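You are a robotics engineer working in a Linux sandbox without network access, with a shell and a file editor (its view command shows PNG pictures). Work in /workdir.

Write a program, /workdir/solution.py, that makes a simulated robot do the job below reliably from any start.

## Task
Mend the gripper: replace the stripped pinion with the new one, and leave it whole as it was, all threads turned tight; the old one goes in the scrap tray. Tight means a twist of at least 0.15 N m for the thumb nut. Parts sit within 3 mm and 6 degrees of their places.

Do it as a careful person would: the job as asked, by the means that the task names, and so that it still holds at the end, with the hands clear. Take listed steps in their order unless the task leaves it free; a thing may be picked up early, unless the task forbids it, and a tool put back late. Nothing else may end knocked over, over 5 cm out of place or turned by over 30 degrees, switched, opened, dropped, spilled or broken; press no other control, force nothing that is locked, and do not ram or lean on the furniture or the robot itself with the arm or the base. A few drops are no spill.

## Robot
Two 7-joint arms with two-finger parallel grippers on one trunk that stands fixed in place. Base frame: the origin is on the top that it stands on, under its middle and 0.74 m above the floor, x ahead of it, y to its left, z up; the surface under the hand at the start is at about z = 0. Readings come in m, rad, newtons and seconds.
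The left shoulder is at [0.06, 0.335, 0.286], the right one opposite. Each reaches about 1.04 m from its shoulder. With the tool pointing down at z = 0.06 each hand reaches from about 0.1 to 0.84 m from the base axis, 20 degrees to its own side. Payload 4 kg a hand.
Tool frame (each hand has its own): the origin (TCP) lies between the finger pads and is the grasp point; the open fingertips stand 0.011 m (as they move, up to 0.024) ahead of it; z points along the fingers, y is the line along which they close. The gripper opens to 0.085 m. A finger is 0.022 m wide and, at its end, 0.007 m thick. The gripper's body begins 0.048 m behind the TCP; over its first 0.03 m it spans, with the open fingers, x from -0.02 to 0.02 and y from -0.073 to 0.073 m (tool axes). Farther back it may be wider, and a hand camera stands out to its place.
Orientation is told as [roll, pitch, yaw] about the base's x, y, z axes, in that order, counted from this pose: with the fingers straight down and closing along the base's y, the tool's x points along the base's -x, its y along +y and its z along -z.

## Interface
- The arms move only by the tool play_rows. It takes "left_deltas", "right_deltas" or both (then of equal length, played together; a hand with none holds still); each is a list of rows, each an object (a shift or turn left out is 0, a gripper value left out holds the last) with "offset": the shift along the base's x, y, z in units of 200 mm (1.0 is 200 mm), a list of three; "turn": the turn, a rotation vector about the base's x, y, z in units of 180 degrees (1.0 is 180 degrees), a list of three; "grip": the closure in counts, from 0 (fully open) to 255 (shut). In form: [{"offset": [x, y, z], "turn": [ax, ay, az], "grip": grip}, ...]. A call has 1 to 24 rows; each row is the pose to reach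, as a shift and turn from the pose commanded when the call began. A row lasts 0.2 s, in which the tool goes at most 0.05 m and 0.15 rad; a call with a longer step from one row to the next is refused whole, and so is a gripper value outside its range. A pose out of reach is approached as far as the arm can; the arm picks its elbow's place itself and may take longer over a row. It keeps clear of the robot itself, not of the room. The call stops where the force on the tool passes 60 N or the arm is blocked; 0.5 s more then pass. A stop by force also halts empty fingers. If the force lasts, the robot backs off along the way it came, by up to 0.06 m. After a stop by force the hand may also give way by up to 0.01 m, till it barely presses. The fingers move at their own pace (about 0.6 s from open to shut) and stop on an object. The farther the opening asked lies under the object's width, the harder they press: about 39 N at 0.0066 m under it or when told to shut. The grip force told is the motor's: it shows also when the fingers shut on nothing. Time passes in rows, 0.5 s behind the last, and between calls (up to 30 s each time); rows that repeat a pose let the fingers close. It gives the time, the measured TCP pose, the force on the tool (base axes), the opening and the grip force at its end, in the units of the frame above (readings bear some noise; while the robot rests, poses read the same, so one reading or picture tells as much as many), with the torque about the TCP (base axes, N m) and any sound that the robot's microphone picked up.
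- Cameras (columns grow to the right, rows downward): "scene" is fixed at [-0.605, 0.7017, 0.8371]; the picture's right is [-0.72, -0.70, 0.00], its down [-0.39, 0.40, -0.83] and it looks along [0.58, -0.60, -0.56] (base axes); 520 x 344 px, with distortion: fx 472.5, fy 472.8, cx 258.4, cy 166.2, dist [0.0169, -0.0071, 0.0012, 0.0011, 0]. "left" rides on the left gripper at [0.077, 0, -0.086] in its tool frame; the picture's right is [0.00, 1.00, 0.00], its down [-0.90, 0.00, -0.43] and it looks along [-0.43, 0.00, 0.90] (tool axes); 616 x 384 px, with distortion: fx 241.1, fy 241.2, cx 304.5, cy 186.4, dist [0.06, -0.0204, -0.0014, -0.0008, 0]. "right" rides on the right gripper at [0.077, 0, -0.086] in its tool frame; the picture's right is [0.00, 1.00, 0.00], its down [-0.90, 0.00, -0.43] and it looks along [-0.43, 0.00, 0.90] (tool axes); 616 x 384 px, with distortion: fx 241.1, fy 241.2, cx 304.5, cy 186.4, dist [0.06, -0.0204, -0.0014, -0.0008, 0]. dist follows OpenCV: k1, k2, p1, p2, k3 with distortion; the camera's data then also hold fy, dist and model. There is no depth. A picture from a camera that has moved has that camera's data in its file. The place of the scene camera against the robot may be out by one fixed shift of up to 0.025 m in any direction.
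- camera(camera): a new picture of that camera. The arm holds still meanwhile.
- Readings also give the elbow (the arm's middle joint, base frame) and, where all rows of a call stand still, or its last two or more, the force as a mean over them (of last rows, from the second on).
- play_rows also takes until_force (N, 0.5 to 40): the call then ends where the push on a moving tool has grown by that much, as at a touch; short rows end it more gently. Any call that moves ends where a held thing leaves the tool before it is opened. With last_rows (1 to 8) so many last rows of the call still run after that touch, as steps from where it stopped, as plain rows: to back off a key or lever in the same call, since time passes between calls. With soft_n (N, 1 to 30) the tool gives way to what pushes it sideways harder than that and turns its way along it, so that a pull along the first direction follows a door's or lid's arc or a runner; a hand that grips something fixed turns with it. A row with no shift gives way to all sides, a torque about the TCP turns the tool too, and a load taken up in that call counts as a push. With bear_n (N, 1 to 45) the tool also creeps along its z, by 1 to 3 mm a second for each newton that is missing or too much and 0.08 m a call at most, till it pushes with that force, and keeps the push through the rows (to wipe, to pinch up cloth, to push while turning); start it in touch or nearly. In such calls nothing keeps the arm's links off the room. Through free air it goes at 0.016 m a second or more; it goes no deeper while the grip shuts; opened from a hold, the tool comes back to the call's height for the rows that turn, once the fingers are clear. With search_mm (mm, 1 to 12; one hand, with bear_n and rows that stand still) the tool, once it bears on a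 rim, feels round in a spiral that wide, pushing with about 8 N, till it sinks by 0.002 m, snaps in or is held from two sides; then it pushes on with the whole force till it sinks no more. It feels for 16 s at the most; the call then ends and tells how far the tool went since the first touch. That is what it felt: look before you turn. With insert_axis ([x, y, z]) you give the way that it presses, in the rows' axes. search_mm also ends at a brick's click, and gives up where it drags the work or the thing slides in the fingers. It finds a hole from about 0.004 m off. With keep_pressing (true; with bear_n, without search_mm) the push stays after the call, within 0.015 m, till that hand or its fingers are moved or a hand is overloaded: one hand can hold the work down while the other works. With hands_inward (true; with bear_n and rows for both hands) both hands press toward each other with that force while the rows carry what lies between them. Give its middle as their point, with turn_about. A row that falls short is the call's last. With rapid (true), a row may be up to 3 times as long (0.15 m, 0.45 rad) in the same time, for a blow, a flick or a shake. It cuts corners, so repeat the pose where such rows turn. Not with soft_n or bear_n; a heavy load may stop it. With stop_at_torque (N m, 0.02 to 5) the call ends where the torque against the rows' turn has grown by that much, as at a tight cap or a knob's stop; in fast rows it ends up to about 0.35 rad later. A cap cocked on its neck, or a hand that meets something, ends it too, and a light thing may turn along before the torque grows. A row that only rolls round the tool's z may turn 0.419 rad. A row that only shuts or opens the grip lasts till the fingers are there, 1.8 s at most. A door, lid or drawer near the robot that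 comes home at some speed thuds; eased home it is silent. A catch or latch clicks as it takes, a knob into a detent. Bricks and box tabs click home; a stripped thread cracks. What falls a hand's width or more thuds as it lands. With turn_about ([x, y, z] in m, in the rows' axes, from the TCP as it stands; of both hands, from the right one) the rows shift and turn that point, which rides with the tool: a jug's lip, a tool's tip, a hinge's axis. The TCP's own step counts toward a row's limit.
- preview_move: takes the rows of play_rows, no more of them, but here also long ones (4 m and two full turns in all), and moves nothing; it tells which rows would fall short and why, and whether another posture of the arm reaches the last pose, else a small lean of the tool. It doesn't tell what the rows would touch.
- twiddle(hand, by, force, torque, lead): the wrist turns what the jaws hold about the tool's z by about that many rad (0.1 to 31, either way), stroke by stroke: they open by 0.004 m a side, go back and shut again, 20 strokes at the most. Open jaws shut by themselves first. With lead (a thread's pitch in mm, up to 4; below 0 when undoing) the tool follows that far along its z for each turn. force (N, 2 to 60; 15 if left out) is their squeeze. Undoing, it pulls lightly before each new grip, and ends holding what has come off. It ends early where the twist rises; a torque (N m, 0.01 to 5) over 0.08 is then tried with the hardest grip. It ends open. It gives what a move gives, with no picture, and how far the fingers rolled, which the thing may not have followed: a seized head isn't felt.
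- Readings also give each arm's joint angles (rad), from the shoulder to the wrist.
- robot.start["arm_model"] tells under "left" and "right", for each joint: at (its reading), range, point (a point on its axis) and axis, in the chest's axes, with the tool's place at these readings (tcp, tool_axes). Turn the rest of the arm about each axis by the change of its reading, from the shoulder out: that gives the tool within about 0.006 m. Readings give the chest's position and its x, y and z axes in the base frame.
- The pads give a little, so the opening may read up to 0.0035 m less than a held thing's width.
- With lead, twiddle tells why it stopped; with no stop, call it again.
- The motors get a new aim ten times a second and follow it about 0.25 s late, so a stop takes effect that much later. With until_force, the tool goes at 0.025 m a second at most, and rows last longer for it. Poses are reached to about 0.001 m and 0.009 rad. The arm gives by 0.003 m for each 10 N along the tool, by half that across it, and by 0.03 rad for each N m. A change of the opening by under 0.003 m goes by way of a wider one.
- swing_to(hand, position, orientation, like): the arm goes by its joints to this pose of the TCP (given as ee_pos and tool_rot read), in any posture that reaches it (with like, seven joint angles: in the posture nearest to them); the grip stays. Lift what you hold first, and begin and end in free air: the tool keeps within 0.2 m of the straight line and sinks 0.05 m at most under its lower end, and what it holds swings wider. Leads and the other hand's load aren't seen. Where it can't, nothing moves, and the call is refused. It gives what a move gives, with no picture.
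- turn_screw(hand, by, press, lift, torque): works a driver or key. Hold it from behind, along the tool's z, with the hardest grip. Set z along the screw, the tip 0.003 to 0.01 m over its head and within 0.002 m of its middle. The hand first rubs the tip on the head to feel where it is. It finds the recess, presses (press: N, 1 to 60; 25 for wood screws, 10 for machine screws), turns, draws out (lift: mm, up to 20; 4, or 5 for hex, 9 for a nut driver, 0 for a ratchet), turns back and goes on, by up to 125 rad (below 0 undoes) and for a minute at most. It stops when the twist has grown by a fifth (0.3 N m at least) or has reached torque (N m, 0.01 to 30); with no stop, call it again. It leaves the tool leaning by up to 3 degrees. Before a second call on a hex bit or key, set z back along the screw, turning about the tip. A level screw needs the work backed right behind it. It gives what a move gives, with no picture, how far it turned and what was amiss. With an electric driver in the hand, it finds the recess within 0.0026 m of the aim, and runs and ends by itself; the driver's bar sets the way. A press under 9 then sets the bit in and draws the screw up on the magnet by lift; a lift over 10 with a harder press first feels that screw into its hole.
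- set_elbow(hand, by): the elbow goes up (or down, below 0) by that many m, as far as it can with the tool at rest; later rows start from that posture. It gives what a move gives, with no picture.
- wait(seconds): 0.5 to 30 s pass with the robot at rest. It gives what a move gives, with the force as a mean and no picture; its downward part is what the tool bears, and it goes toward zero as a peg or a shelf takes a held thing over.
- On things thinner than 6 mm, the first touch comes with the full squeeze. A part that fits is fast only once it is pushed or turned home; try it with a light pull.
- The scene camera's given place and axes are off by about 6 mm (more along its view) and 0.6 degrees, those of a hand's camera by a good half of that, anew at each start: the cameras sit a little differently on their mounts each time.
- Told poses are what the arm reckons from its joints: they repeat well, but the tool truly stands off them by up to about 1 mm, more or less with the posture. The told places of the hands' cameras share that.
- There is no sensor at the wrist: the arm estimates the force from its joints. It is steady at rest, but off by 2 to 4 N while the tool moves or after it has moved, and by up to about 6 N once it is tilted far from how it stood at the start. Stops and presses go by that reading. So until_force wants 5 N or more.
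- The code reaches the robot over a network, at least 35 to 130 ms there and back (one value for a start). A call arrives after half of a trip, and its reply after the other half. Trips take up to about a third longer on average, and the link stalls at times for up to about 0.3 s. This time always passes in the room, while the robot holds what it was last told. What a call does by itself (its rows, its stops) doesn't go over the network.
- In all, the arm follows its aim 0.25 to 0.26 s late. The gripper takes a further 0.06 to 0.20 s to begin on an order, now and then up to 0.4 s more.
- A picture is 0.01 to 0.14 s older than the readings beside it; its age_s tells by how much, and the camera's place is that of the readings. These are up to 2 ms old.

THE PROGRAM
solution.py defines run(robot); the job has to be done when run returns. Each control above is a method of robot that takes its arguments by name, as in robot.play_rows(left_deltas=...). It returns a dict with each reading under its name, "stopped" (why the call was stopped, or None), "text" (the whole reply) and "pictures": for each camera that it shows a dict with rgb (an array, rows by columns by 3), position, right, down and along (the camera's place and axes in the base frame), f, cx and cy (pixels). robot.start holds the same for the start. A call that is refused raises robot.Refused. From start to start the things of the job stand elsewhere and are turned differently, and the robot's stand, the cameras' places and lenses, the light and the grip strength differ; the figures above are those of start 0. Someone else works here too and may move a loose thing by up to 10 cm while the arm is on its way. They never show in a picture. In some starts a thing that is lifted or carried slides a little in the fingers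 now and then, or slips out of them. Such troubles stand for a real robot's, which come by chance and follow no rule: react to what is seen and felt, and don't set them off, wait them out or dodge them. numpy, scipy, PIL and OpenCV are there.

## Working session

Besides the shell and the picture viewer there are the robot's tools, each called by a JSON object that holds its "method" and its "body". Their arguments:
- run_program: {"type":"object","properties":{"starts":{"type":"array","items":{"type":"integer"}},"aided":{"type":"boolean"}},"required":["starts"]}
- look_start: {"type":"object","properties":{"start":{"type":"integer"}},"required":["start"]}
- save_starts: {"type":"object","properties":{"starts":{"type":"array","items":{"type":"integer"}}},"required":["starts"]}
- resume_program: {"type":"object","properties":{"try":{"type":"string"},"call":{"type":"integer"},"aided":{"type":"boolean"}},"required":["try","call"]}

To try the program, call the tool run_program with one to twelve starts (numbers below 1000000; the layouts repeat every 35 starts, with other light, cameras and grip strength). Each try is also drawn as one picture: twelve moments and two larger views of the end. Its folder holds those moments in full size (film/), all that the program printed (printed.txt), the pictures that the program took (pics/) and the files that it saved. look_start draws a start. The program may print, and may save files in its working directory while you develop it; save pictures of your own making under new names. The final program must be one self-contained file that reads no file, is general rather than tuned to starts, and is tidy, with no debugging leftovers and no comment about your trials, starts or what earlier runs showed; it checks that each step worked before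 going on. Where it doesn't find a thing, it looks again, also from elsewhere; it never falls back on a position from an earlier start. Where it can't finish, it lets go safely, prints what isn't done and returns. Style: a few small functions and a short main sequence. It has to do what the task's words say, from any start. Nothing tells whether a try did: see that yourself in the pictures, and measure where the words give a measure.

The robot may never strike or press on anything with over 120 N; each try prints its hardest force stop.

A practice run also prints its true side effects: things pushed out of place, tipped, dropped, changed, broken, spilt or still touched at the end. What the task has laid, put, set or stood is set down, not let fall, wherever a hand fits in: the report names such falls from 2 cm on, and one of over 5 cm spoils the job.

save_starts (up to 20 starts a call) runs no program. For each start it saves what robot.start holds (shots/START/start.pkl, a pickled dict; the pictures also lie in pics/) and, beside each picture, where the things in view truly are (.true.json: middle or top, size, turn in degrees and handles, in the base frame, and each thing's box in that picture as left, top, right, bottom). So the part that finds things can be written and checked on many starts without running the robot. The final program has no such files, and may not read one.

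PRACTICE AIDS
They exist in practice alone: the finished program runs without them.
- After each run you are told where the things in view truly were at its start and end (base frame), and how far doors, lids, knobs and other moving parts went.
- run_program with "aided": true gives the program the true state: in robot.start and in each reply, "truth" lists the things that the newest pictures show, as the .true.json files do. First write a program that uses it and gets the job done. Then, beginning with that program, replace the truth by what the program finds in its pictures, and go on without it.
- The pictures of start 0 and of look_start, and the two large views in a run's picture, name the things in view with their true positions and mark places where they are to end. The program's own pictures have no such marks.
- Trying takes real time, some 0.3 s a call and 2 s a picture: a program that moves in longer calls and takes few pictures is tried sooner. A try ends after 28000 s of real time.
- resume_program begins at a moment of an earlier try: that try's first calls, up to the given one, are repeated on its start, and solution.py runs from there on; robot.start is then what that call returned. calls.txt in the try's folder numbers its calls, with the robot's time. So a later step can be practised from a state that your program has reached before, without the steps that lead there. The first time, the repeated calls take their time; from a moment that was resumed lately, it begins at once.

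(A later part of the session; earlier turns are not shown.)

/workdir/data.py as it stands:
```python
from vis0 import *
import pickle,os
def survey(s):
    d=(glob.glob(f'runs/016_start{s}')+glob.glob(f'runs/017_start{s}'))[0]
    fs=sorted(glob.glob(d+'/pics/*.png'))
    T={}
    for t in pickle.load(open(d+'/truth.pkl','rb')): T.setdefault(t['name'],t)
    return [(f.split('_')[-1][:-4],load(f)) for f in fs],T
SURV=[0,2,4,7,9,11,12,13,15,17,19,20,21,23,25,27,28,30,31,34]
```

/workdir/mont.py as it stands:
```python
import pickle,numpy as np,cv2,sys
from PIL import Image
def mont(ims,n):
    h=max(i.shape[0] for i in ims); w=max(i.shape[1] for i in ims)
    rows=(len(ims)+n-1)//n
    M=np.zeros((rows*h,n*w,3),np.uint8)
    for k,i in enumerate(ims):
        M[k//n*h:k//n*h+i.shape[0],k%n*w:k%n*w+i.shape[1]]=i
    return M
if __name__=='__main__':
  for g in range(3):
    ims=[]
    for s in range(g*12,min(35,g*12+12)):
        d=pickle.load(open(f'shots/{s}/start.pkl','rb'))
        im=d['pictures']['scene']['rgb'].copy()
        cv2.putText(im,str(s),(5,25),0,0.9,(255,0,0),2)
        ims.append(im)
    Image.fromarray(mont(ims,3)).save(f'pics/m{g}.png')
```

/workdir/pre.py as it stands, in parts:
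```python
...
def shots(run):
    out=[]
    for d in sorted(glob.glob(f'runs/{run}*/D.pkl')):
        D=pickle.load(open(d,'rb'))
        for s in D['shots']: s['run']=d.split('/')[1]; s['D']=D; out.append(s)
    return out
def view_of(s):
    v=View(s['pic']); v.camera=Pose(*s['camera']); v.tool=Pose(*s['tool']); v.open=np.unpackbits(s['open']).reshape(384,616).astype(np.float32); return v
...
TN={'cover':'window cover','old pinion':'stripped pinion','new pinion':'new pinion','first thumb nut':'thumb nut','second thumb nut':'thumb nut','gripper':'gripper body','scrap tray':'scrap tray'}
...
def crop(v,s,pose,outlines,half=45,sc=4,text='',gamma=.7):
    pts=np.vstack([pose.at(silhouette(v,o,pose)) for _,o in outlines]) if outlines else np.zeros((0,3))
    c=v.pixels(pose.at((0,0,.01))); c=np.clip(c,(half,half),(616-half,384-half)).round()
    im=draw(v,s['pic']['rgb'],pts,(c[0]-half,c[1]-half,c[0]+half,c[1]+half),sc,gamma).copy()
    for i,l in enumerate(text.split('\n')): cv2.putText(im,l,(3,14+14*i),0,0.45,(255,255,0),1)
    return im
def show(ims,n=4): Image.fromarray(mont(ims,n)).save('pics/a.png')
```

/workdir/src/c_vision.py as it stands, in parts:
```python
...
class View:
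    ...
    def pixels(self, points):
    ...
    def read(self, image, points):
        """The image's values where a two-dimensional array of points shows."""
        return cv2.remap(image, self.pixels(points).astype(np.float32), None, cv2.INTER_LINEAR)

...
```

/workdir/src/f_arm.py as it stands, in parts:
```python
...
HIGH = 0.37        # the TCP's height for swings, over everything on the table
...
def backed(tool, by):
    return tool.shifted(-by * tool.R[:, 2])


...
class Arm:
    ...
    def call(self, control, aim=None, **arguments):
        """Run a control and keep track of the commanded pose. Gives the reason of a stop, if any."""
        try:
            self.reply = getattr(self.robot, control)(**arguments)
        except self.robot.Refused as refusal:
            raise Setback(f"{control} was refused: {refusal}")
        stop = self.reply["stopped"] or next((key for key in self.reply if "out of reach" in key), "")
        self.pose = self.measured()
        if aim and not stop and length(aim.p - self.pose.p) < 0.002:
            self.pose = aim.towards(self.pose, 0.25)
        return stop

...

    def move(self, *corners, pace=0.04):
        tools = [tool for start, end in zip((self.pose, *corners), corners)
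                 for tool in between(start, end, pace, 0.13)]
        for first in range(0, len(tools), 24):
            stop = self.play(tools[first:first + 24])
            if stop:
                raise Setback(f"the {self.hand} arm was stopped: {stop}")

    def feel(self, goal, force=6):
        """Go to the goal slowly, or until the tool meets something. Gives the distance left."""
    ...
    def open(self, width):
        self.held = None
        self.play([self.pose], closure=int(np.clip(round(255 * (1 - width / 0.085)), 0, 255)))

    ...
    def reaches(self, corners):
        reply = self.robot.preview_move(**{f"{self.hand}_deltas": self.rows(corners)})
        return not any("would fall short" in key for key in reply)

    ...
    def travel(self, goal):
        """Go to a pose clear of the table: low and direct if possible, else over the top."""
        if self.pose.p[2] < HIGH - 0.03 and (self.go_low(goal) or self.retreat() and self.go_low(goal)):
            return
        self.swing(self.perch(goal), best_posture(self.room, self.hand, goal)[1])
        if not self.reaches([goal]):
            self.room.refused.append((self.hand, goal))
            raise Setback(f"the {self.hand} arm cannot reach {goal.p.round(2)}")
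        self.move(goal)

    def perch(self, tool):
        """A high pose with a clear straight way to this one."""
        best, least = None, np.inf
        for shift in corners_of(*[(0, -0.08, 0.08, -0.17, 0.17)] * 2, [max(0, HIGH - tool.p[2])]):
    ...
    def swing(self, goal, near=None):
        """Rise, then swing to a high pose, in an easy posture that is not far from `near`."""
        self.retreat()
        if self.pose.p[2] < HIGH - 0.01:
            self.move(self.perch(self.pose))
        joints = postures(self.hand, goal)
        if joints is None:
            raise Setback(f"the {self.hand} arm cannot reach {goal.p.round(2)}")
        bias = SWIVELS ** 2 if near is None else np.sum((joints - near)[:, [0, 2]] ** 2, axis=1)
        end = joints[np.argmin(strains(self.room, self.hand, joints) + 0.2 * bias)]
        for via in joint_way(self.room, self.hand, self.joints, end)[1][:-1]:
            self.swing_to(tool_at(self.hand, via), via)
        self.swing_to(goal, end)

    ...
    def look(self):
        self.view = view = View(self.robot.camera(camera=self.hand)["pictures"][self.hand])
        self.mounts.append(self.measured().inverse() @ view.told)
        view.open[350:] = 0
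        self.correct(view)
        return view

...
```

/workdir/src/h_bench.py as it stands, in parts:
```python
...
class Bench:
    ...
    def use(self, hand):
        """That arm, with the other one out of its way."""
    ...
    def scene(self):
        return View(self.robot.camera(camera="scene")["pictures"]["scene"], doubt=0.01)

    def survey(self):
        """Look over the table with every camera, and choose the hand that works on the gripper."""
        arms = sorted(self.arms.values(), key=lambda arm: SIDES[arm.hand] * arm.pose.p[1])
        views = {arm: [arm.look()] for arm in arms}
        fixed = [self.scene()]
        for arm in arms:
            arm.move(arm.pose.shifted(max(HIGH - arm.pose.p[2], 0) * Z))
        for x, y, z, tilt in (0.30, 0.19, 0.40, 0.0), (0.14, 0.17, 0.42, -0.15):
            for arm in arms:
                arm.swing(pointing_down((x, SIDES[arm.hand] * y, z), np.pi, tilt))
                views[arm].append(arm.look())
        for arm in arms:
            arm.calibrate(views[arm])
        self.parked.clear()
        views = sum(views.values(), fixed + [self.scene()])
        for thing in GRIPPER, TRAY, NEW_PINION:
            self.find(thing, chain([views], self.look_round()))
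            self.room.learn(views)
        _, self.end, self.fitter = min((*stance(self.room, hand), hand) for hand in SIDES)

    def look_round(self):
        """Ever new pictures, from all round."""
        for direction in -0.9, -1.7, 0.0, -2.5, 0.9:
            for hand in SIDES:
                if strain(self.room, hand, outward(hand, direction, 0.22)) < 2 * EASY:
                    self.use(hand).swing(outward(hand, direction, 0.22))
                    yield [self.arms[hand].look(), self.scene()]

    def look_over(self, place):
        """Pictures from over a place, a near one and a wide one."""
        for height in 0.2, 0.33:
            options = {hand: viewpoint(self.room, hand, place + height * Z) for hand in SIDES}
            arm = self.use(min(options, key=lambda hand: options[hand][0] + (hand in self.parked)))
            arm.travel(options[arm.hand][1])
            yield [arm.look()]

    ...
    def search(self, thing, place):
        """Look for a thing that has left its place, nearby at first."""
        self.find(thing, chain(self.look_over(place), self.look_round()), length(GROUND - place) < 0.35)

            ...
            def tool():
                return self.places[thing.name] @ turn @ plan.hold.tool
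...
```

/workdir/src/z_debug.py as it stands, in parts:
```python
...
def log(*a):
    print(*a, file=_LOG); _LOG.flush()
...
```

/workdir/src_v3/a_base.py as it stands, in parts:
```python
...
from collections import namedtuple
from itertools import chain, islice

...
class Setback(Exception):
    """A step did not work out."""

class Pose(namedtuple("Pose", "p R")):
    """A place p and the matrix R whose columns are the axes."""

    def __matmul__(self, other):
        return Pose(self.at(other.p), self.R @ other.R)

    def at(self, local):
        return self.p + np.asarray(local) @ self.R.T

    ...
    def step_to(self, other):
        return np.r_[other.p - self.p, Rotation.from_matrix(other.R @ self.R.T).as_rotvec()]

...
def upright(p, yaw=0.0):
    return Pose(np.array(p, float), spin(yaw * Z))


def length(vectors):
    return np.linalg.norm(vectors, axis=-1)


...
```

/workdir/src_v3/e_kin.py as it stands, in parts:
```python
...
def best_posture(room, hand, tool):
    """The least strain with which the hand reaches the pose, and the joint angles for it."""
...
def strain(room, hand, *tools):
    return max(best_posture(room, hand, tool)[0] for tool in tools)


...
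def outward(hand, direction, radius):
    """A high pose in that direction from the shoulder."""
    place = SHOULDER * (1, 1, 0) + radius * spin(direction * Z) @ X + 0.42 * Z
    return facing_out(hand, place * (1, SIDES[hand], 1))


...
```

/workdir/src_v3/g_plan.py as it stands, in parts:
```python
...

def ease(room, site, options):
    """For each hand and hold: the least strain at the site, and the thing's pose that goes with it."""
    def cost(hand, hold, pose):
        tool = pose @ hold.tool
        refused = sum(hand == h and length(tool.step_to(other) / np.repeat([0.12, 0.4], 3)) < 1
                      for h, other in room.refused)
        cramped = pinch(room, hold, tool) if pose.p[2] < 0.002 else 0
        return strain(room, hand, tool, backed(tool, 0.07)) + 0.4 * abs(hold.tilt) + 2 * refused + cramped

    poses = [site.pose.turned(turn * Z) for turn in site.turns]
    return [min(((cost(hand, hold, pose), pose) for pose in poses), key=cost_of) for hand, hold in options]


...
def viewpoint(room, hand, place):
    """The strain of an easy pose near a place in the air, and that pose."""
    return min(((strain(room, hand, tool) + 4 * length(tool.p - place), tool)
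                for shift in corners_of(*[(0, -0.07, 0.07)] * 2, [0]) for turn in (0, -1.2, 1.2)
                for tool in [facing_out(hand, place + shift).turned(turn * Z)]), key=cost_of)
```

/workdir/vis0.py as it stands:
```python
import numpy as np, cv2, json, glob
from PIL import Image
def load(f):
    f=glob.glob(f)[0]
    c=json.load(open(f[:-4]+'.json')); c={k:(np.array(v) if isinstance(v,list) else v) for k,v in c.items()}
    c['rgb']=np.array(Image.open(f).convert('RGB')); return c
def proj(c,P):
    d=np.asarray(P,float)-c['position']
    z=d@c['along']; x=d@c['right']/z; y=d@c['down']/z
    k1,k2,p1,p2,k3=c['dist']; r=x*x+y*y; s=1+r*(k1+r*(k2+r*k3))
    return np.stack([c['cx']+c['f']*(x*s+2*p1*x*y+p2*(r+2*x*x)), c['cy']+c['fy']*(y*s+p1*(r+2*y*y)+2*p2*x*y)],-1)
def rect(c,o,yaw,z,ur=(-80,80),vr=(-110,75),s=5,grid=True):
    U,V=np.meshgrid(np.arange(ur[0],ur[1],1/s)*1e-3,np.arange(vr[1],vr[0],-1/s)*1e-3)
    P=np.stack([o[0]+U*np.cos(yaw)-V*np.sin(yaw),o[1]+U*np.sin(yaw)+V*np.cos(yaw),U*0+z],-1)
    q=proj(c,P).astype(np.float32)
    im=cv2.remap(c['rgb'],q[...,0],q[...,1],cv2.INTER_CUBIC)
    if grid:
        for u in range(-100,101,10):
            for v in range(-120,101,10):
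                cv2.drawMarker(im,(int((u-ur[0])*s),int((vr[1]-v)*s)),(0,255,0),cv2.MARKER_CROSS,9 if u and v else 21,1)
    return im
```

{"method": "run_program", "body": {"starts": [16,18,19,21,22,24], "aided": true}}

```text
start 16: the program ran to its end; ended at 3754 s after 1776 calls; force stops 0; side effects: none; picture: runs/030_start16/film.png
truly, at the start (base frame, m): gripper body middle [0.179, -0.07, 0.025], turned -140.0 degrees; short rack finger middle [0.125, -0.036, 0.025], turned -140.0 degrees; long rack finger middle [0.167, -0.025, 0.025], turned -140.0 degrees; new pinion middle [0.073, -0.202, 0.012], turned 112.0 degrees; window cover middle [0.175, -0.065, 0.036], turned -140.0 degrees; thumb nut middle [0.196, -0.047, 0.047], turned -140.0 degrees; thumb nut middle [0.154, -0.082, 0.047], turned -140.0 degrees; stripped pinion middle [0.175, -0.065, 0.032], turned -140.0 degrees; scrap tray top [0.245, 0.288, 0.004], turned -72.0 degrees; leaflet middle [0.449, -0.052, 0.133], turned -101.0 degrees; hex key set middle [0.504, -0.54, 0.014], turned 115.0 degrees; scrap tray middle [0.245, 0.288, 0.015], turned -72.0 degrees
truly, at the end (base frame, m): gripper body middle [0.178, -0.07, 0.025], turned -138.0 degrees; short rack finger middle [0.123, -0.038, 0.025], turned -138.0 degrees; long rack finger middle [0.165, -0.026, 0.025], turned -138.0 degrees; new pinion middle [0.073, -0.202, 0.012], turned 112.0 degrees; window cover middle [0.22, 0.092, 0.005], turned -78.0 degrees; thumb nut middle [0.251, 0.008, 0.007], turned 4.0 degrees; thumb nut middle [0.188, -0.18, 0.007], turned 158.0 degrees; stripped pinion middle [0.257, -0.088, 0.012], turned -56.0 degrees; scrap tray top [0.245, 0.288, 0.004], turned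 -72.0 degrees
Setback: the first thumb nut slipped out of the fingers
Setback: the second thumb nut slipped out of the fingers
Setback: the old pinion slipped out of the fingers
Setback: swing_to was refused: it found no way there; nothing moved
Setback: swing_to was refused: it found no way there; nothing moved
Setback: swing_to was refused: it found no way there; nothing moved
Setback: swing_to was refused: it found no way there; nothing moved
Not done: put the old pinion in the scrap tray; fit the new pinion; put the cover back; screw the first thumb nut tight; screw the second thumb nut tight; look at the work
t 3753.7 cpu 202

start 18: the program ran to its end; ended at 2771 s after 1411 calls; force stops 0; side effects: none; picture: runs/030_start18/film.png
truly, at the start (base frame, m): gripper body middle [0.178, -0.168, 0.025], turned -65.0 degrees; short rack finger middle [0.131, -0.211, 0.025], turned -65.0 degrees; long rack finger middle [0.132, -0.168, 0.025], turned -65.0 degrees; new pinion middle [0.208, -0.394, 0.012], turned -127.0 degrees; window cover middle [0.172, -0.171, 0.036], turned -65.0 degrees; thumb nut middle [0.161, -0.146, 0.047], turned -65.0 degrees; thumb nut middle [0.183, -0.195, 0.047], turned -65.0 degrees; stripped pinion middle [0.172, -0.171, 0.032], turned -65.0 degrees; scrap tray top [0.151, 0.077, 0.004], turned -82.0 degrees; leaflet middle [0.47, -0.184, 0.133], turned -84.0 degrees; scrap tray middle [0.151, 0.077, 0.015], turned -82.0 degrees; hex key set middle [0.504, -0.74, 0.014], turned 115.0 degrees
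truly, at the end (base frame, m): gripper body middle [0.178, -0.168, 0.025], turned -66.0 degrees; short rack finger middle [0.131, -0.211, 0.025], turned -66.0 degrees; long rack finger middle [0.132, -0.167, 0.025], turned -66.0 degrees; new pinion middle [0.208, -0.394, 0.012], turned -127.0 degrees; window cover middle [0.172, -0.171, 0.036], turned -66.0 degrees; thumb nut middle [0.237, -0.063, 0.007], turned -28.0 degrees; thumb nut middle [0.184, -0.195, 0.047], turned -66.0 degrees; stripped pinion middle [0.172, -0.17, 0.032], turned -66.0 degrees; scrap tray top [0.151, 0.077, 0.004], turned -82.0 degrees
Setback: the first thumb nut slipped out of the fingers
Setback: the first thumb nut could not be made out
Setback: the first thumb nut could not be made out
Setback: the first thumb nut could not be made out
Setback: the first thumb nut could not be made out
Not done: take off the first thumb nut; take off the second thumb nut; take off the cover; put the old pinion in the scrap tray; fit the new pinion; put the cover back; screw the first thumb nut tight; screw the second thumb nut tight; look at the work
t 2770.6 cpu 151

start 19: the program ran to its end; ended at 1424 s after 721 calls; force stops 0; side effects: none; picture: runs/030_start19/film.png
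truly, at the start (base frame, m): gripper body middle [0.211, -0.135, 0.025], turned -47.0 degrees; short rack finger middle [0.18, -0.19, 0.025], turned -47.0 degrees; long rack finger middle [0.167, -0.148, 0.025], turned -47.0 degrees; new pinion middle [0.029, -0.131, 0.012], turned -6.0 degrees; window cover middle [0.206, -0.139, 0.036], turned -47.0 degrees; thumb nut middle [0.188, -0.119, 0.047], turned -47.0 degrees; thumb nut middle [0.225, -0.159, 0.047], turned -47.0 degrees; stripped pinion middle [0.206, -0.139, 0.032], turned -47.0 degrees; leaflet middle [0.463, -0.058, 0.133], turned -87.0 degrees; hex key set middle [0.504, -0.64, 0.014], turned 115.0 degrees
truly, at the end (base frame, m): gripper body middle [0.21, -0.135, 0.025], turned -47.0 degrees; short rack finger middle [0.179, -0.19, 0.025], turned -47.0 degrees; long rack finger middle [0.167, -0.149, 0.025], turned -47.0 degrees; new pinion middle [0.029, -0.131, 0.012], turned -6.0 degrees; window cover middle [0.206, -0.139, 0.036], turned -47.0 degrees; thumb nut middle [0.205, -0.068, 0.007], turned 128.0 degrees; thumb nut middle [0.224, -0.159, 0.047], turned -47.0 degrees; stripped pinion middle [0.206, -0.139, 0.032], turned -47.0 degrees; scrap tray top [0.191, 0.215, 0.004], turned -124.0 degrees
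Setback: the first thumb nut slipped out of the fingers
Setback: swing_to was refused: it found no way there; nothing moved
Setback: swing_to was refused: it found no way there; nothing moved
Setback: swing_to was refused: it found no way there; nothing moved
Setback: swing_to was refused: it found no way there; nothing moved
Not done: take off the first thumb nut; take off the second thumb nut; take off the cover; put the old pinion in the scrap tray; fit the new pinion; put the cover back; screw the first thumb nut tight; screw the second thumb nut tight; look at the work
t 1423.9 cpu 69

start 21: the program ran to its end; ended at 5499 s after 2391 calls; force stops 0; side effects: none; picture: runs/030_start21/film.png
truly, at the start (base frame, m): gripper body middle [0.158, 0.167, 0.025], turned 95.0 degrees; short rack finger middle [0.217, 0.191, 0.025], turned 95.0 degrees; long rack finger middle [0.201, 0.15, 0.025], turned 95.0 degrees; new pinion middle [0.012, 0.1, 0.012], turned 61.0 degrees; window cover middle [0.164, 0.167, 0.036], turned 95.0 degrees; thumb nut middle [0.166, 0.14, 0.047], turned 95.0 degrees; thumb nut middle [0.162, 0.194, 0.047], turned 95.0 degrees; stripped pinion middle [0.164, 0.167, 0.032], turned 95.0 degrees; scrap tray top [0.164, -0.095, 0.004], turned 85.0 degrees; scrap tray middle [0.164, -0.095, 0.015], turned 85.0 degrees
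truly, at the end (base frame, m): gripper body middle [0.158, 0.167, 0.025], turned 91.0 degrees; short rack finger middle [0.218, 0.187, 0.025], turned 91.0 degrees; long rack finger middle [0.199, 0.149, 0.025], turned 92.0 degrees; new pinion middle [0.164, 0.167, 0.032], turned 1.0 degrees; window cover middle [0.199, 0.252, 0.016], turned -1.0 degrees; thumb nut middle [0.204, 0.047, 0.007], turned -29.0 degrees; thumb nut middle [0.268, 0.251, 0.007], turned -44.0 degrees; stripped pinion middle [0.164, -0.095, 0.016], turned 92.0 degrees; scrap tray top [0.164, -0.095, 0.004], turned 85.0 degrees
Setback: the first thumb nut slipped out of the fingers
Setback: the cover slipped out of the fingers
Setback: the fingers missed the new pinion
Setback: the cover slipped out of the fingers
Setback: the cover could not be made out
Setback: the cover could not be made out
Setback: the cover could not be made out
Setback: the cover could not be made out
Not done: put the cover back; screw the first thumb nut tight; screw the second thumb nut tight; look at the work
t 5498.6 cpu 627

start 22: the program ran to its end; ended at 7 s after 20 calls; force stops 0; side effects: none; picture: runs/030_start22/film.png
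truly, at the start (base frame, m): gripper body middle [0.132, -0.148, 0.025], turned -99.0 degrees; short rack finger middle [0.069, -0.157, 0.025], turned -99.0 degrees; long rack finger middle [0.094, -0.122, 0.025], turned -99.0 degrees; new pinion middle [0.279, -0.244, 0.012], turned 178.0 degrees; window cover middle [0.126, -0.147, 0.036], turned -99.0 degrees; thumb nut middle [0.13, -0.12, 0.047], turned -99.0 degrees; thumb nut middle [0.121, -0.173, 0.047], turned -99.0 degrees; stripped pinion middle [0.126, -0.147, 0.032], turned -99.0 degrees; scrap tray top [0.22, 0.179, 0.004], turned -82.0 degrees; leaflet middle [0.437, -0.094, 0.133], turned -82.0 degrees; hex key set middle [0.504, -0.64, 0.014], turned 115.0 degrees
truly, at the end (base frame, m): gripper body middle [0.132, -0.148, 0.025], turned -99.0 degrees; short rack finger middle [0.069, -0.157, 0.025], turned -99.0 degrees; long rack finger middle [0.094, -0.122, 0.025], turned -99.0 degrees; new pinion middle [0.279, -0.244, 0.012], turned 178.0 degrees; window cover middle [0.126, -0.147, 0.036], turned -99.0 degrees; thumb nut middle [0.13, -0.12, 0.047], turned -99.0 degrees; thumb nut middle [0.121, -0.173, 0.047], turned -99.0 degrees; stripped pinion middle [0.126, -0.147, 0.032], turned -99.0 degrees; scrap tray top [0.22, 0.179, 0.004], turned -82.0 degrees; leaflet middle [0.437, -0.094, 0.133], turned -82.0 degrees; hex key set middle [0.504, -0.64, 0.014], turned 115.0 degrees
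Setback: the left arm was stopped: left hand out of reach, approached as far as the arm can
Setback: the left arm was stopped: left hand out of reach, approached as far as the arm can
Setback: the left arm was stopped: left hand out of reach, approached as far as the arm can
Setback: the left arm was stopped: left hand out of reach, approached as far as the arm can
Setback: the left arm was stopped: left hand out of reach, approached as far as the arm can
Not done: look over the table; take off the first thumb nut; take off the second thumb nut; take off the cover; put the old pinion in the scrap tray; fit the new pinion; put the cover back; screw the first thumb nut tight; screw the second thumb nut tight; look at the work
t 6.7 cpu 1

start 24: the program ran to its end; ended at 6972 s after 3202 calls; force stops 0; side effects: none; picture: runs/030_start24/film.png
truly, at the start (base frame, m): gripper body middle [0.18, -0.16, 0.025], turned -173.0 degrees; short rack finger middle [0.153, -0.102, 0.025], turned -173.0 degrees; long rack finger middle [0.194, -0.117, 0.025], turned -173.0 degrees; new pinion middle [0.267, -0.339, 0.012], turned 111.0 degrees; window cover middle [0.179, -0.154, 0.036], turned -173.0 degrees; thumb nut middle [0.206, -0.151, 0.047], turned -173.0 degrees; thumb nut middle [0.152, -0.157, 0.047], turned -173.0 degrees; stripped pinion middle [0.179, -0.154, 0.032], turned -173.0 degrees; scrap tray top [0.147, 0.039, 0.004], turned -83.0 degrees; leaflet middle [0.428, -0.055, 0.133], turned -107.0 degrees; scrap tray middle [0.147, 0.039, 0.015], turned -83.0 degrees; hex key set middle [0.504, -0.69, 0.014], turned 115.0 degrees
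truly, at the end (base frame, m): gripper body middle [0.182, -0.176, 0.025], turned -171.0 degrees; short rack finger middle [0.153, -0.119, 0.025], turned -170.0 degrees; long rack finger middle [0.194, -0.132, 0.025], turned -171.0 degrees; new pinion middle [0.267, -0.339, 0.012], turned 111.0 degrees; window cover middle [0.267, 0.027, 0.005], turned -171.0 degrees; thumb nut middle [0.22, -0.083, 0.007], turned -11.0 degrees; thumb nut middle [0.06, -0.164, 0.007], turned 94.0 degrees; stripped pinion middle [0.166, -0.109, 0.014], turned 138.0 degrees; scrap tray top [0.147, 0.039, 0.004], turned -83.0 degrees
Setback: the first thumb nut slipped out of the fingers
Setback: the first thumb nut could not be made out
Setback: the second thumb nut slipped out of the fingers
Setback: the cover slipped out of the fingers
Setback: the cover could not be made out
Setback: the cover could not be made out
Setback: the cover could not be made out
Setback: the old pinion slipped out of the fingers
Setback: swing_to was refused: it found no way there; nothing moved
Setback: swing_to was refused: it found no way there; nothing moved
Setback: swing_to was refused: it found no way there; nothing moved
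Setback: swing_to was refused: it found no way there; nothing moved
Not done: put the old pinion in the scrap tray; fit the new pinion; put the cover back; screw the first thumb nut tight; screw the second thumb nut tight; look at the work
t 6972.4 cpu 657
```

```bash
cd /workdir; head -12 runs/030_start22/log.txt | cut -c1-330; cat > d.py <<'E'
import re,sys,glob,numpy as np
from pre import TN
for f in sorted(glob.glob(f'runs/{sys.argv[1]}*/log.txt')):
    L=open(f).read().split('\n'); print(f)
    for i,l in enumerate(L):
        if 'DROP' in l:
            name=TN[re.search(r"\('([^']*)'",l).group(1)][:8]
            pic=next(x for x in L[i:] if ' pic ' in x)
            g=re.search(r'gripper (\[[^]]*\]) y(-?\d+)',pic)
            out=[]
            for a,y,t in re.findall(name+r'(\[[^]]*\]) y(-?\d+)(?: T(\S+))?',pic):
                p=np.array(eval(a))
                if g:
                    b=np.array(eval(g.group(1))); an=np.radians(int(g.group(2))); d=p-b
                    p=np.array([d[0]*np.cos(an)+d[1]*np.sin(an),-d[0]*np.sin(an)+d[1]*np.cos(an)+.0065,p[2]])
                out.append(f'{(p*1000).round()} T{t}')
            nxt=[x[5:60] for x in L[i:] if '====' in x][1:3]
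            print('  ',re.search(r'#\d+',L[i+1]).group(0),l.strip(),out,'->',nxt[:1])
E
python3 d.py 030
```

```text
==== look over the table t=0 cpu=0 fitter=None
  #1 pic left gripper [0.132, -0.148, 0.025] y-99 short ra[0.069, -0.157, 0.025] y-99 long rac[0.094, -0.122, 0.025] y-99 new pini[0.279, -0.244, 0.012] y178 window c[0.126, -0.147, 0.036] y-99 thumb nu[0.13, -0.12, 0.047] y-99 thumb nu[0.121, -0.173, 0.047] y-99 stripped[0.126, -0.147, 0.032] y-99
  #2 pic right gripper [0.132, -0.148, 0.025] y-99 short ra[0.069, -0.157, 0.025] y-99 long rac[0.094, -0.122, 0.025] y-99 new pini[0.279, -0.244, 0.012] y178 window c[0.126, -0.147, 0.036] y-99 thumb nu[0.13, -0.12, 0.047] y-99 thumb nu[0.121, -0.173, 0.047] y-99 stripped[0.126, -0.147, 0.032] y-99
  #3 pic scene gripper [0.132, -0.148, 0.025] y-99 short ra[0.069, -0.157, 0.025] y-99 long rac[0.094, -0.122, 0.025] y-99 new pini[0.279, -0.244, 0.012] y178 window c[0.126, -0.147, 0.036] y-99 thumb nu[0.13, -0.12, 0.047] y-99 thumb nu[0.121, -0.173, 0.047] y-99 stripped[0.126, -0.147, 0.032] y-99
  #4 t1.9 play_ l  p[0.535, -0.0915, 0.3464] r[-0.002, 0.0, 0.0] w0.0853 g0 F[0.1, 0.7, 1.3] Mz-0.09 q7 2.421 {'left hand out of reach, approached as far as the arm can': 'row 3 (row 3: joint 6 at its end (1 is at the shoulder); short by 0.024 m and 0.0 rad)'}
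==== SETBACK the left arm was stopped: left hand out of reach, approached as far as the arm can t=1.9 cpu=0 fitter=None
  #5 pic left gripper [0.132, -0.148, 0.025] y-99 short ra[0.069, -0.157, 0.025] y-99 long rac[0.094, -0.122, 0.025] y-99 new pini[0.279, -0.244, 0.012] y178 window c[0.126, -0.147, 0.036] y-99 thumb nu[0.13, -0.12, 0.047] y-99 thumb nu[0.121, -0.173, 0.047] y-99 stripped[0.126, -0.147, 0.032] y-99
  #6 pic right gripper [0.132, -0.148, 0.025] y-99 short ra[0.069, -0.157, 0.025] y-99 long rac[0.094, -0.122, 0.025] y-99 new pini[0.279, -0.244, 0.012] y178 window c[0.126, -0.147, 0.036] y-99 thumb nu[0.13, -0.12, 0.047] y-99 thumb nu[0.121, -0.173, 0.047] y-99 stripped[0.126, -0.147, 0.032] y-99
  #7 pic scene gripper [0.132, -0.148, 0.025] y-99 short ra[0.069, -0.157, 0.025] y-99 long rac[0.094, -0.122, 0.025] y-99 new pini[0.279, -0.244, 0.012] y178 window c[0.126, -0.147, 0.036] y-99 thumb nu[0.13, -0.12, 0.047] y-99 thumb nu[0.121, -0.173, 0.047] y-99 stripped[0.126, -0.147, 0.032] y-99
  #8 t3.1 play_ l  p[0.5348, -0.0914, 0.3471] r[-0.002, -0.002, 0.0] w0.0853 g0 F[0.2, 0.5, 0.5] Mz-0.07 q7 2.419 {'left hand out of reach, approached as far as the arm can': 'row 1 (row 1: joint 6 at its end (1 is at the shoulder); short by 0.022 m and 0.0 rad)'}
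==== SETBACK the left arm was stopped: left hand out of reach, approached as far as the arm can t=3.1 cpu=1 fitter=None
  #9 pic left gripper [0.132, -0.148, 0.025] y-99 short ra[0.069, -0.157, 0.025] y-99 long rac[0.094, -0.122, 0.025] y-99 new pini[0.279, -0.244, 0.012] y178 window c[0.126, -0.147, 0.036] y-99 thumb nu[0.13, -0.12, 0.047] y-99 thumb nu[0.121, -0.173, 0.047] y-99 stripped[0.126, -0.147, 0.032] y-99
runs/030_start16/log.txt
   #110 DROP ('first thumb nut', False) d 0.079 z 0.06 ['[-106.   -5.    7.] T', '[27. -0. 47.] T'] -> ['take off the second thumb nut t=280.2 cpu=16 fitter=lef']
   #226 DROP ('second thumb nut', False) d 0.027 z 0.054 ['[-106.   -3.    7.] T', '[27. -1. 53.] T'] -> ['take off the cover t=515.8 cpu=18 fitter=left']
   #276 DROP ('old pinion', False) d 0.09 z 0.06 ['[-47.  73.  12.] T108'] -> ['SETBACK swing_to was refused: it found no way there; no']
runs/030_start18/log.txt
   #110 DROP ('first thumb nut', False) d 0.063 z 0.06 ['[-72. 103.   7.] T180', '[27.  1. 47.] T'] -> ['SETBACK the first thumb nut could not be made out t=845']
runs/030_start19/log.txt
   #110 DROP ('first thumb nut', False) d 0.079 z 0.06 ['[-52.  49.   7.] T180', '[27.  0. 47.] T'] -> ['SETBACK swing_to was refused: it found no way there; no']
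runs/030_start21/log.txt
   #108 DROP ('first thumb nut', False) d 0.027 z 0.06 ['[-26.   0.  53.] T', '[28.  1. 47.] T'] -> ['take off the second thumb nut t=263.9 cpu=13 fitter=rig']
   #273 DROP ('cover', False) d 0.056 z 0.06 ['[ 18. -22.  43.] T25'] -> ['put the old pinion in the scrap tray t=569.2 cpu=16 fit']
   #311 DROP ('old pinion', False) d 0.262 z 0.019 ['[-261.    5.   16.] T'] -> ['SETBACK the fingers missed the new pinion t=604.6 cpu=2']
   #368 DROP ('cover', True) d 0.077 z 0.06 ['[ 84. -36.  16.] T35'] -> ['SETBACK the cover could not be made out t=1927.2 cpu=15']
runs/030_start22/log.txt
runs/030_start24/log.txt
   #111 DROP ('first thumb nut', False) d 0.072 z 0.06 ['[-49. -66.   7.] T180', '[26.  0. 47.] T'] -> ['SETBACK the first thumb nut could not be made out t=137']
   #773 DROP ('second thumb nut', False) d 0.027 z 0.058 ['[-51. -64.   7.] T180', '[26.  0. 53.] T'] -> ['take off the cover t=1643.0 cpu=64 fitter=left']
   #809 DROP ('cover', False) d 0.029 z 0.06 ['[ -5. -23.  43.] T25'] -> ['SETBACK the cover could not be made out t=3060.7 cpu=21']
   #2757 DROP ('old pinion', False) d 0.041 z 0.062 ['[  3. -25.  43.] T5'] -> ['SETBACK swing_to was refused: it found no way there; no']
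```

```bash
cd /workdir && for s in 16 19 24; do echo == $s; grep -B4 -m2 'REFUSED' runs/030_start$s/log.txt | grep -v ' pic ' | sed -E 's/, /,/g; s/0\././g' | cut -c1-150; done; grep -c REFUSED runs/02[4-9]*/log.txt | grep -v ':0'; ls shots | wc -l; cat > t.py <<'E'
from pre import *
import os
P=[]
for d in sorted(glob.glob('shots/*/start.pkl')):
    s=pickle.load(open(d,'rb'))
    P.append(s['left_ee_pos']+s['right_ee_pos'])
P=np.array(P); print(len(P),P.min(0),P.max(0))
E
python3 t.py
```

```text
== 16
  #646 t1336.2 play_ l  p[.0518,.6152,.4199] r[-.004,-.004,-1.543] w.0399 g0 F[.9,-1.5,1.6] Mz-.05 q7 -.003 
  #647 t134.4 swing l  p[.2811,.4277,.4249] r[.002,-.002,-2.749] w.0399 g0 F[1.2,.9,-.2] Mz.01 q7 .017 
  #648 t1344.1 swing l  p[.1931,.1943,.4245] r[.005,-.002,2.321] w.0399 g0 F[1.6,-1.2,.9] Mz-.07 q7 .031 
  #649 t1347.8 swing l  p[-.0067,.2009,.4197] r[-.004,.0,1.111] w.0399 g0 F[1.9,-.9,-1.4] Mz.05 q7 .035 
  REFUSED swing_to it found no way there; nothing moved
--
  #1020 t2136.7 swing l  p[.2522,.4955,.424] r[.0,.0,-2.45] w.0399 g0 F[.6,-3.2,-.2] Mz-.08 q7 .014 
  #1021 t2139.7 swing l  p[.2718,.2901,.4253] r[.002,-.005,2.925] w.0399 g0 F[-.3,-2.5,-.3] Mz.06 q7 .028 
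  #1022 t2142.8 swing l  p[.1398,.1705,.4239] r[.003,.002,2.021] w.0399 g0 F[1.5,-2.1,-.8] Mz.07 q7 .017 
  #1023 t2145.7 swing l  p[-.0062,.2006,.4197] r[-.003,-.002,1.119] w.0399 g0 F[-.6,-2.1,-.6] Mz.01 q7 .031 
  REFUSED swing_to it found no way there; nothing moved
== 19
  #393 t797.9 play_ l  p[.0516,.6142,.4202] r[.0,.002,-1.545] w.0419 g0 F[-.1,.1,.7] Mz.0 q7 .005 
  #394 t801.2 swing l  p[.3107,.5487,.4115] r[.033,-.04,-1.801] w.0419 g0 F[-.6,.4,-.7] Mz-.09 q7 -.572 
  #395 t804.5 swing l  p[.4285,.263,.3989] r[.0,-.063,-2.063] w.0419 g0 F[.8,-.4,-.6] Mz.07 q7 -1.155 
  #396 t807.7 swing l  p[.2526,-.0391,.3849] r[-.026,-.038,-2.337] w.0419 g0 F[.5,-1.1,-.3] Mz.0 q7 -1.754 
  REFUSED swing_to it found no way there; nothing moved
--
  #499 t1003.8 swing l  p[.2549,.4923,.4239] r[.004,.002,-2.468] w.0419 g0 F[-.5,.6,-.3] Mz.0 q7 .021 
  #500 t1006.8 swing l  p[.2699,.2828,.4254] r[.0,.004,2.895] w.0419 g0 F[1.0,-.6,-.5] Mz.1 q7 .019 
  #501 t1009.8 swing l  p[.1322,.1667,.4239] r[.004,.004,1.97] w.0419 g0 F[-1.3,.2,.6] Mz.13 q7 .031 
  #502 t1012.7 swing l  p[-.0153,.2058,.42] r[.001,-.002,1.045] w.0419 g0 F[-.5,-2.2,.3] Mz-.01 q7 .042 
  REFUSED swing_to it found no way there; nothing moved
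== 24
  #2864 t6321.7 swing l  p[.2547,.492,.423] r[.0,.0,-2.466] w.04 g0 F[-1.7,.1,2.9] Mz.0 q7 .016 
  #2865 t6324.6 swing l  p[.2705,.2824,.4242] r[-.002,.004,2.892] w.04 g0 F[-1.5,2.0,2.5] Mz-.01 q7 .024 
  #2866 t6327.6 swing l  p[.1314,.1665,.4235] r[.002,.002,1.969] w.04 g0 F[-1.8,.8,2.3] Mz-.01 q7 .035 
  #2867 t633.6 swing l  p[-.0151,.205,.4193] r[-.002,.0,1.045] w.04 g0 F[-2.1,1.3,3.5] Mz-.02 q7 .038 
  REFUSED swing_to it found no way there; nothing moved
--
  #2973 t6534.0 play_ l  p[.052,.6145,.4196] r[.0,.004,-1.544] w.04 g0 F[.9,.2,2.1] Mz-.03 q7 -.002 
  #2974 t6538.1 swing l  p[.2801,.4276,.4234] r[.007,.005,-2.747] w.04 g0 F[-.6,1.3,2.3] Mz-.05 q7 .017 
  #2975 t6541.7 swing l  p[.1945,.1948,.4238] r[.007,.0,2.326] w.04 g0 F[-1.7,1.4,2.0] Mz-.01 q7 .033 
  #2976 t6545.3 swing l  p[-.0045,.1997,.4195] r[.0,.0,1.126] w.04 g0 F[-2.5,.5,1.1] Mz-.01 q7 .04 
  REFUSED swing_to it found no way there; nothing moved
runs/025_start27/log.txt:7
runs/025_start30/log.txt:4
runs/029_start27/log.txt:1
35
35 [ 0.37 -0.09  0.24  0.36 -0.62  0.25] [0.59 0.64 0.35 0.56 0.06 0.35]
```

```bash
cd /workdir && cat > t.py <<'E'
from pre import *
ims=[]
for run,name,n0 in (('030_start18','first thumb nut',110),('030_start19','first thumb nut',110),('030_start24','first thumb nut',111),('030_start16','old pinion',276),('030_start21','cover',273),('030_start21','cover',368),('030_start24','cover',809),('030_start24','old pinion',2757)):
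    S=[s for s in shots(run) if s['n']>n0][:60]
    best=None
    for s in S:
        T=[t for t in s['truth'] if t['name']==TN[name] and 'centre' in t and (t.get('tilt') or 0)>3]
        if T:
            v=view_of(s); c=np.array(T[0]['centre']); px=v.pixels(c)
            d=length(c-v.camera.p)
            if v.read(v.open,c[None,None])[0,0]>.5 and (best is None or d<best[0]): best=(d,s,v,c,T[0])
    d,s,v,c,t=best
    ims.append(crop(v,s,upright(c),[],half=75,sc=2.5,text=f"{run[4:]} {s['n']} {name} T{t['tilt']}",gamma=.6))
show(ims,4)
E
python3 t.py
```

```text
(no output)
```

View /workdir/pics/a.png

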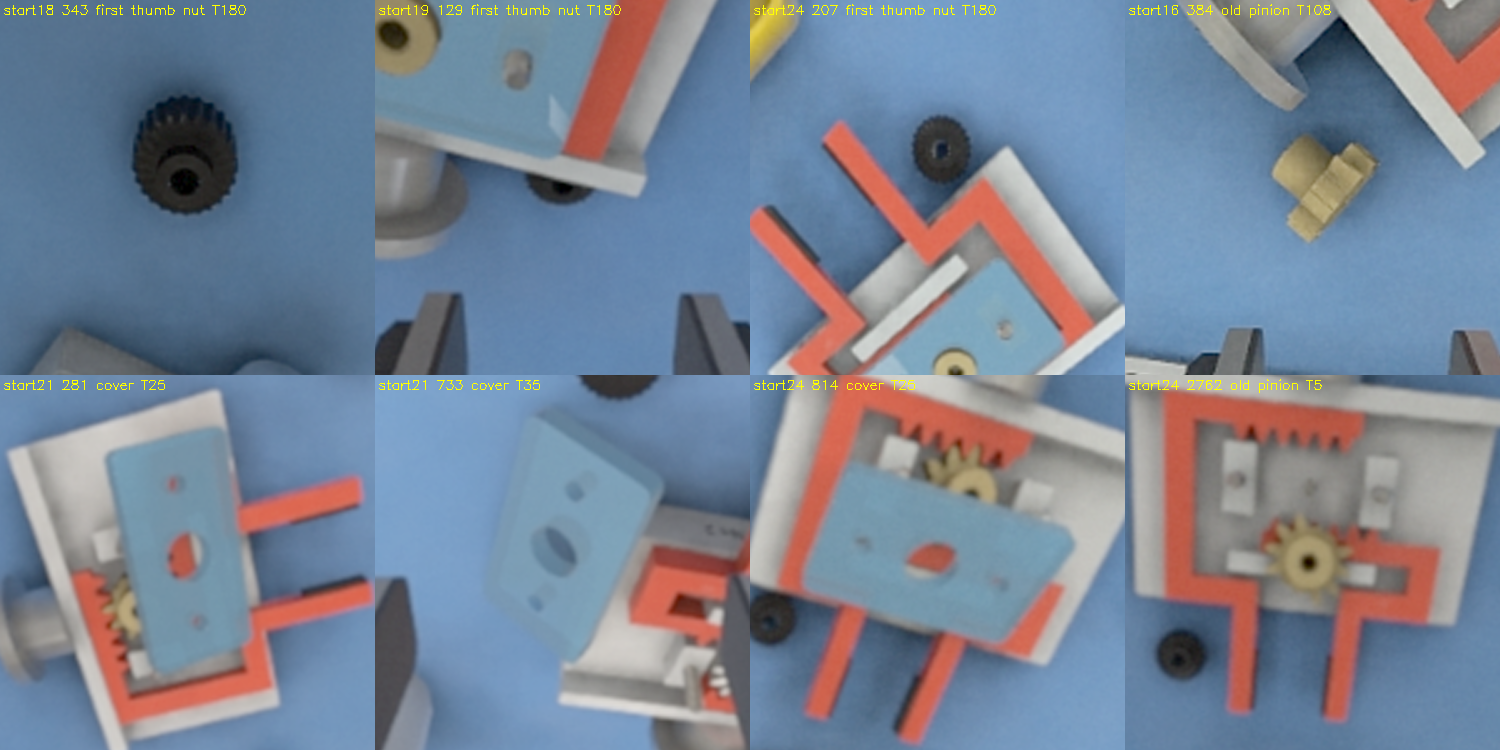

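```bash
cd /workdir && python3 - <<'E'
def sub(f,a,b):
    s=open(f).read(); assert s.count(a)==1,(f,a,s.count(a)); open(f,'w').write(s.replace(a,b))
sub('src/f_arm.py','''    def move(self, *corners, pace=0.04):
''','''    def move(self, *corners, pace=0.04, slack=0.0):
        """Go by these poses; the arm's reach may leave it `slack` short of the last."""
''')
sub('src/f_arm.py','''            if stop:
                raise Setback(f"the {self.hand} arm was stopped: {stop}")

    def feel''','''            if stop and not ("out of reach" in stop and length(self.pose.p - tools[-1].p) < slack):
                raise Setback(f"the {self.hand} arm was stopped: {stop}")

    def feel''')
sub('src/f_arm.py','''            self.move(self.perch(self.pose))
        joints''','''            self.move(self.perch(self.pose), slack=0.05)
        joints''')
sub('src/f_arm.py','''        self.swing(self.perch(goal), best_posture(self.room, self.hand, goal)[1])
        if not self.reaches([goal]):
            self.room.refused.append((self.hand, goal))
            raise Setback(f"the {self.hand} arm cannot reach {goal.p.round(2)}")
        self.move(goal)
''','''        self.room.refused.append((self.hand, goal))
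        self.swing(self.perch(goal), best_posture(self.room, self.hand, goal)[1])
        if not self.reaches([goal]):
            raise Setback(f"the {self.hand} arm cannot reach {goal.p.round(2)}")
        self.room.refused.pop()
        self.move(goal)
''')
sub('src/h_bench.py','max(HIGH - arm.pose.p[2], 0) * Z))','max(HIGH - arm.pose.p[2], 0) * Z), slack=0.15)')
sub('src/g_plan.py','''        refused = sum(hand == h and length(tool.step_to(other) / np.repeat([0.12, 0.4], 3)) < 1
                      for h, other in room.refused)
''','')
sub('src/g_plan.py','''        return strain(room, hand, tool, backed(tool, 0.07)) + 0.4 * abs(hold.tilt) + 2 * refused + cramped
''','''        return strain(room, hand, tool, backed(tool, 0.07)) + 0.4 * abs(hold.tilt) + qualms(room, hand, tool) + cramped
''')
sub('src/g_plan.py','''def ease(room''','''def qualms(room, hand, tool):
    """What it costs that the hand has failed to get near this pose before."""
    return 2 * sum(hand == h and length(tool.step_to(other) / np.repeat([0.12, 0.4], 3)) < 1 for h, other in room.refused)


def ease(room''')
sub('src/g_plan.py','(strain(room, hand, tool) + 4 * length(tool.p - place), tool)','(strain(room, hand, tool) + qualms(room, hand, tool) + 4 * length(tool.p - place), tool)')
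sub('src/h_bench.py','''                    self.use(hand).swing(outward(hand, direction, 0.22))
                    yield [self.arms[hand].look(), self.scene()]
''','''                    with suppress(Unreachable):
                        self.use(hand).swing(outward(hand, direction, 0.22))
                    yield [self.arms[hand].look(), self.scene()]
''')
sub('src/h_bench.py','''            arm.travel(options[arm.hand][1])
''','''            with suppress(Unreachable):
                arm.travel(options[arm.hand][1])
''')
sub('src/a_base.py','''class Pose(''','''class Unreachable(Setback):
    """An arm found no way to a pose."""


class Pose(''')
sub('src/a_base.py','from itertools','from contextlib import suppress\nfrom itertools')
sub('src/f_arm.py','raise Setback(f"{control} was refused','raise Unreachable(f"{control} was refused')
s=open('src/f_arm.py').read().replace('raise Setback(f"the {self.hand} arm cannot reach','raise Unreachable(f"the {self.hand} arm cannot reach'); open('src/f_arm.py','w').write(s)
E
./build.sh
```

```text
1607 solution.py
```

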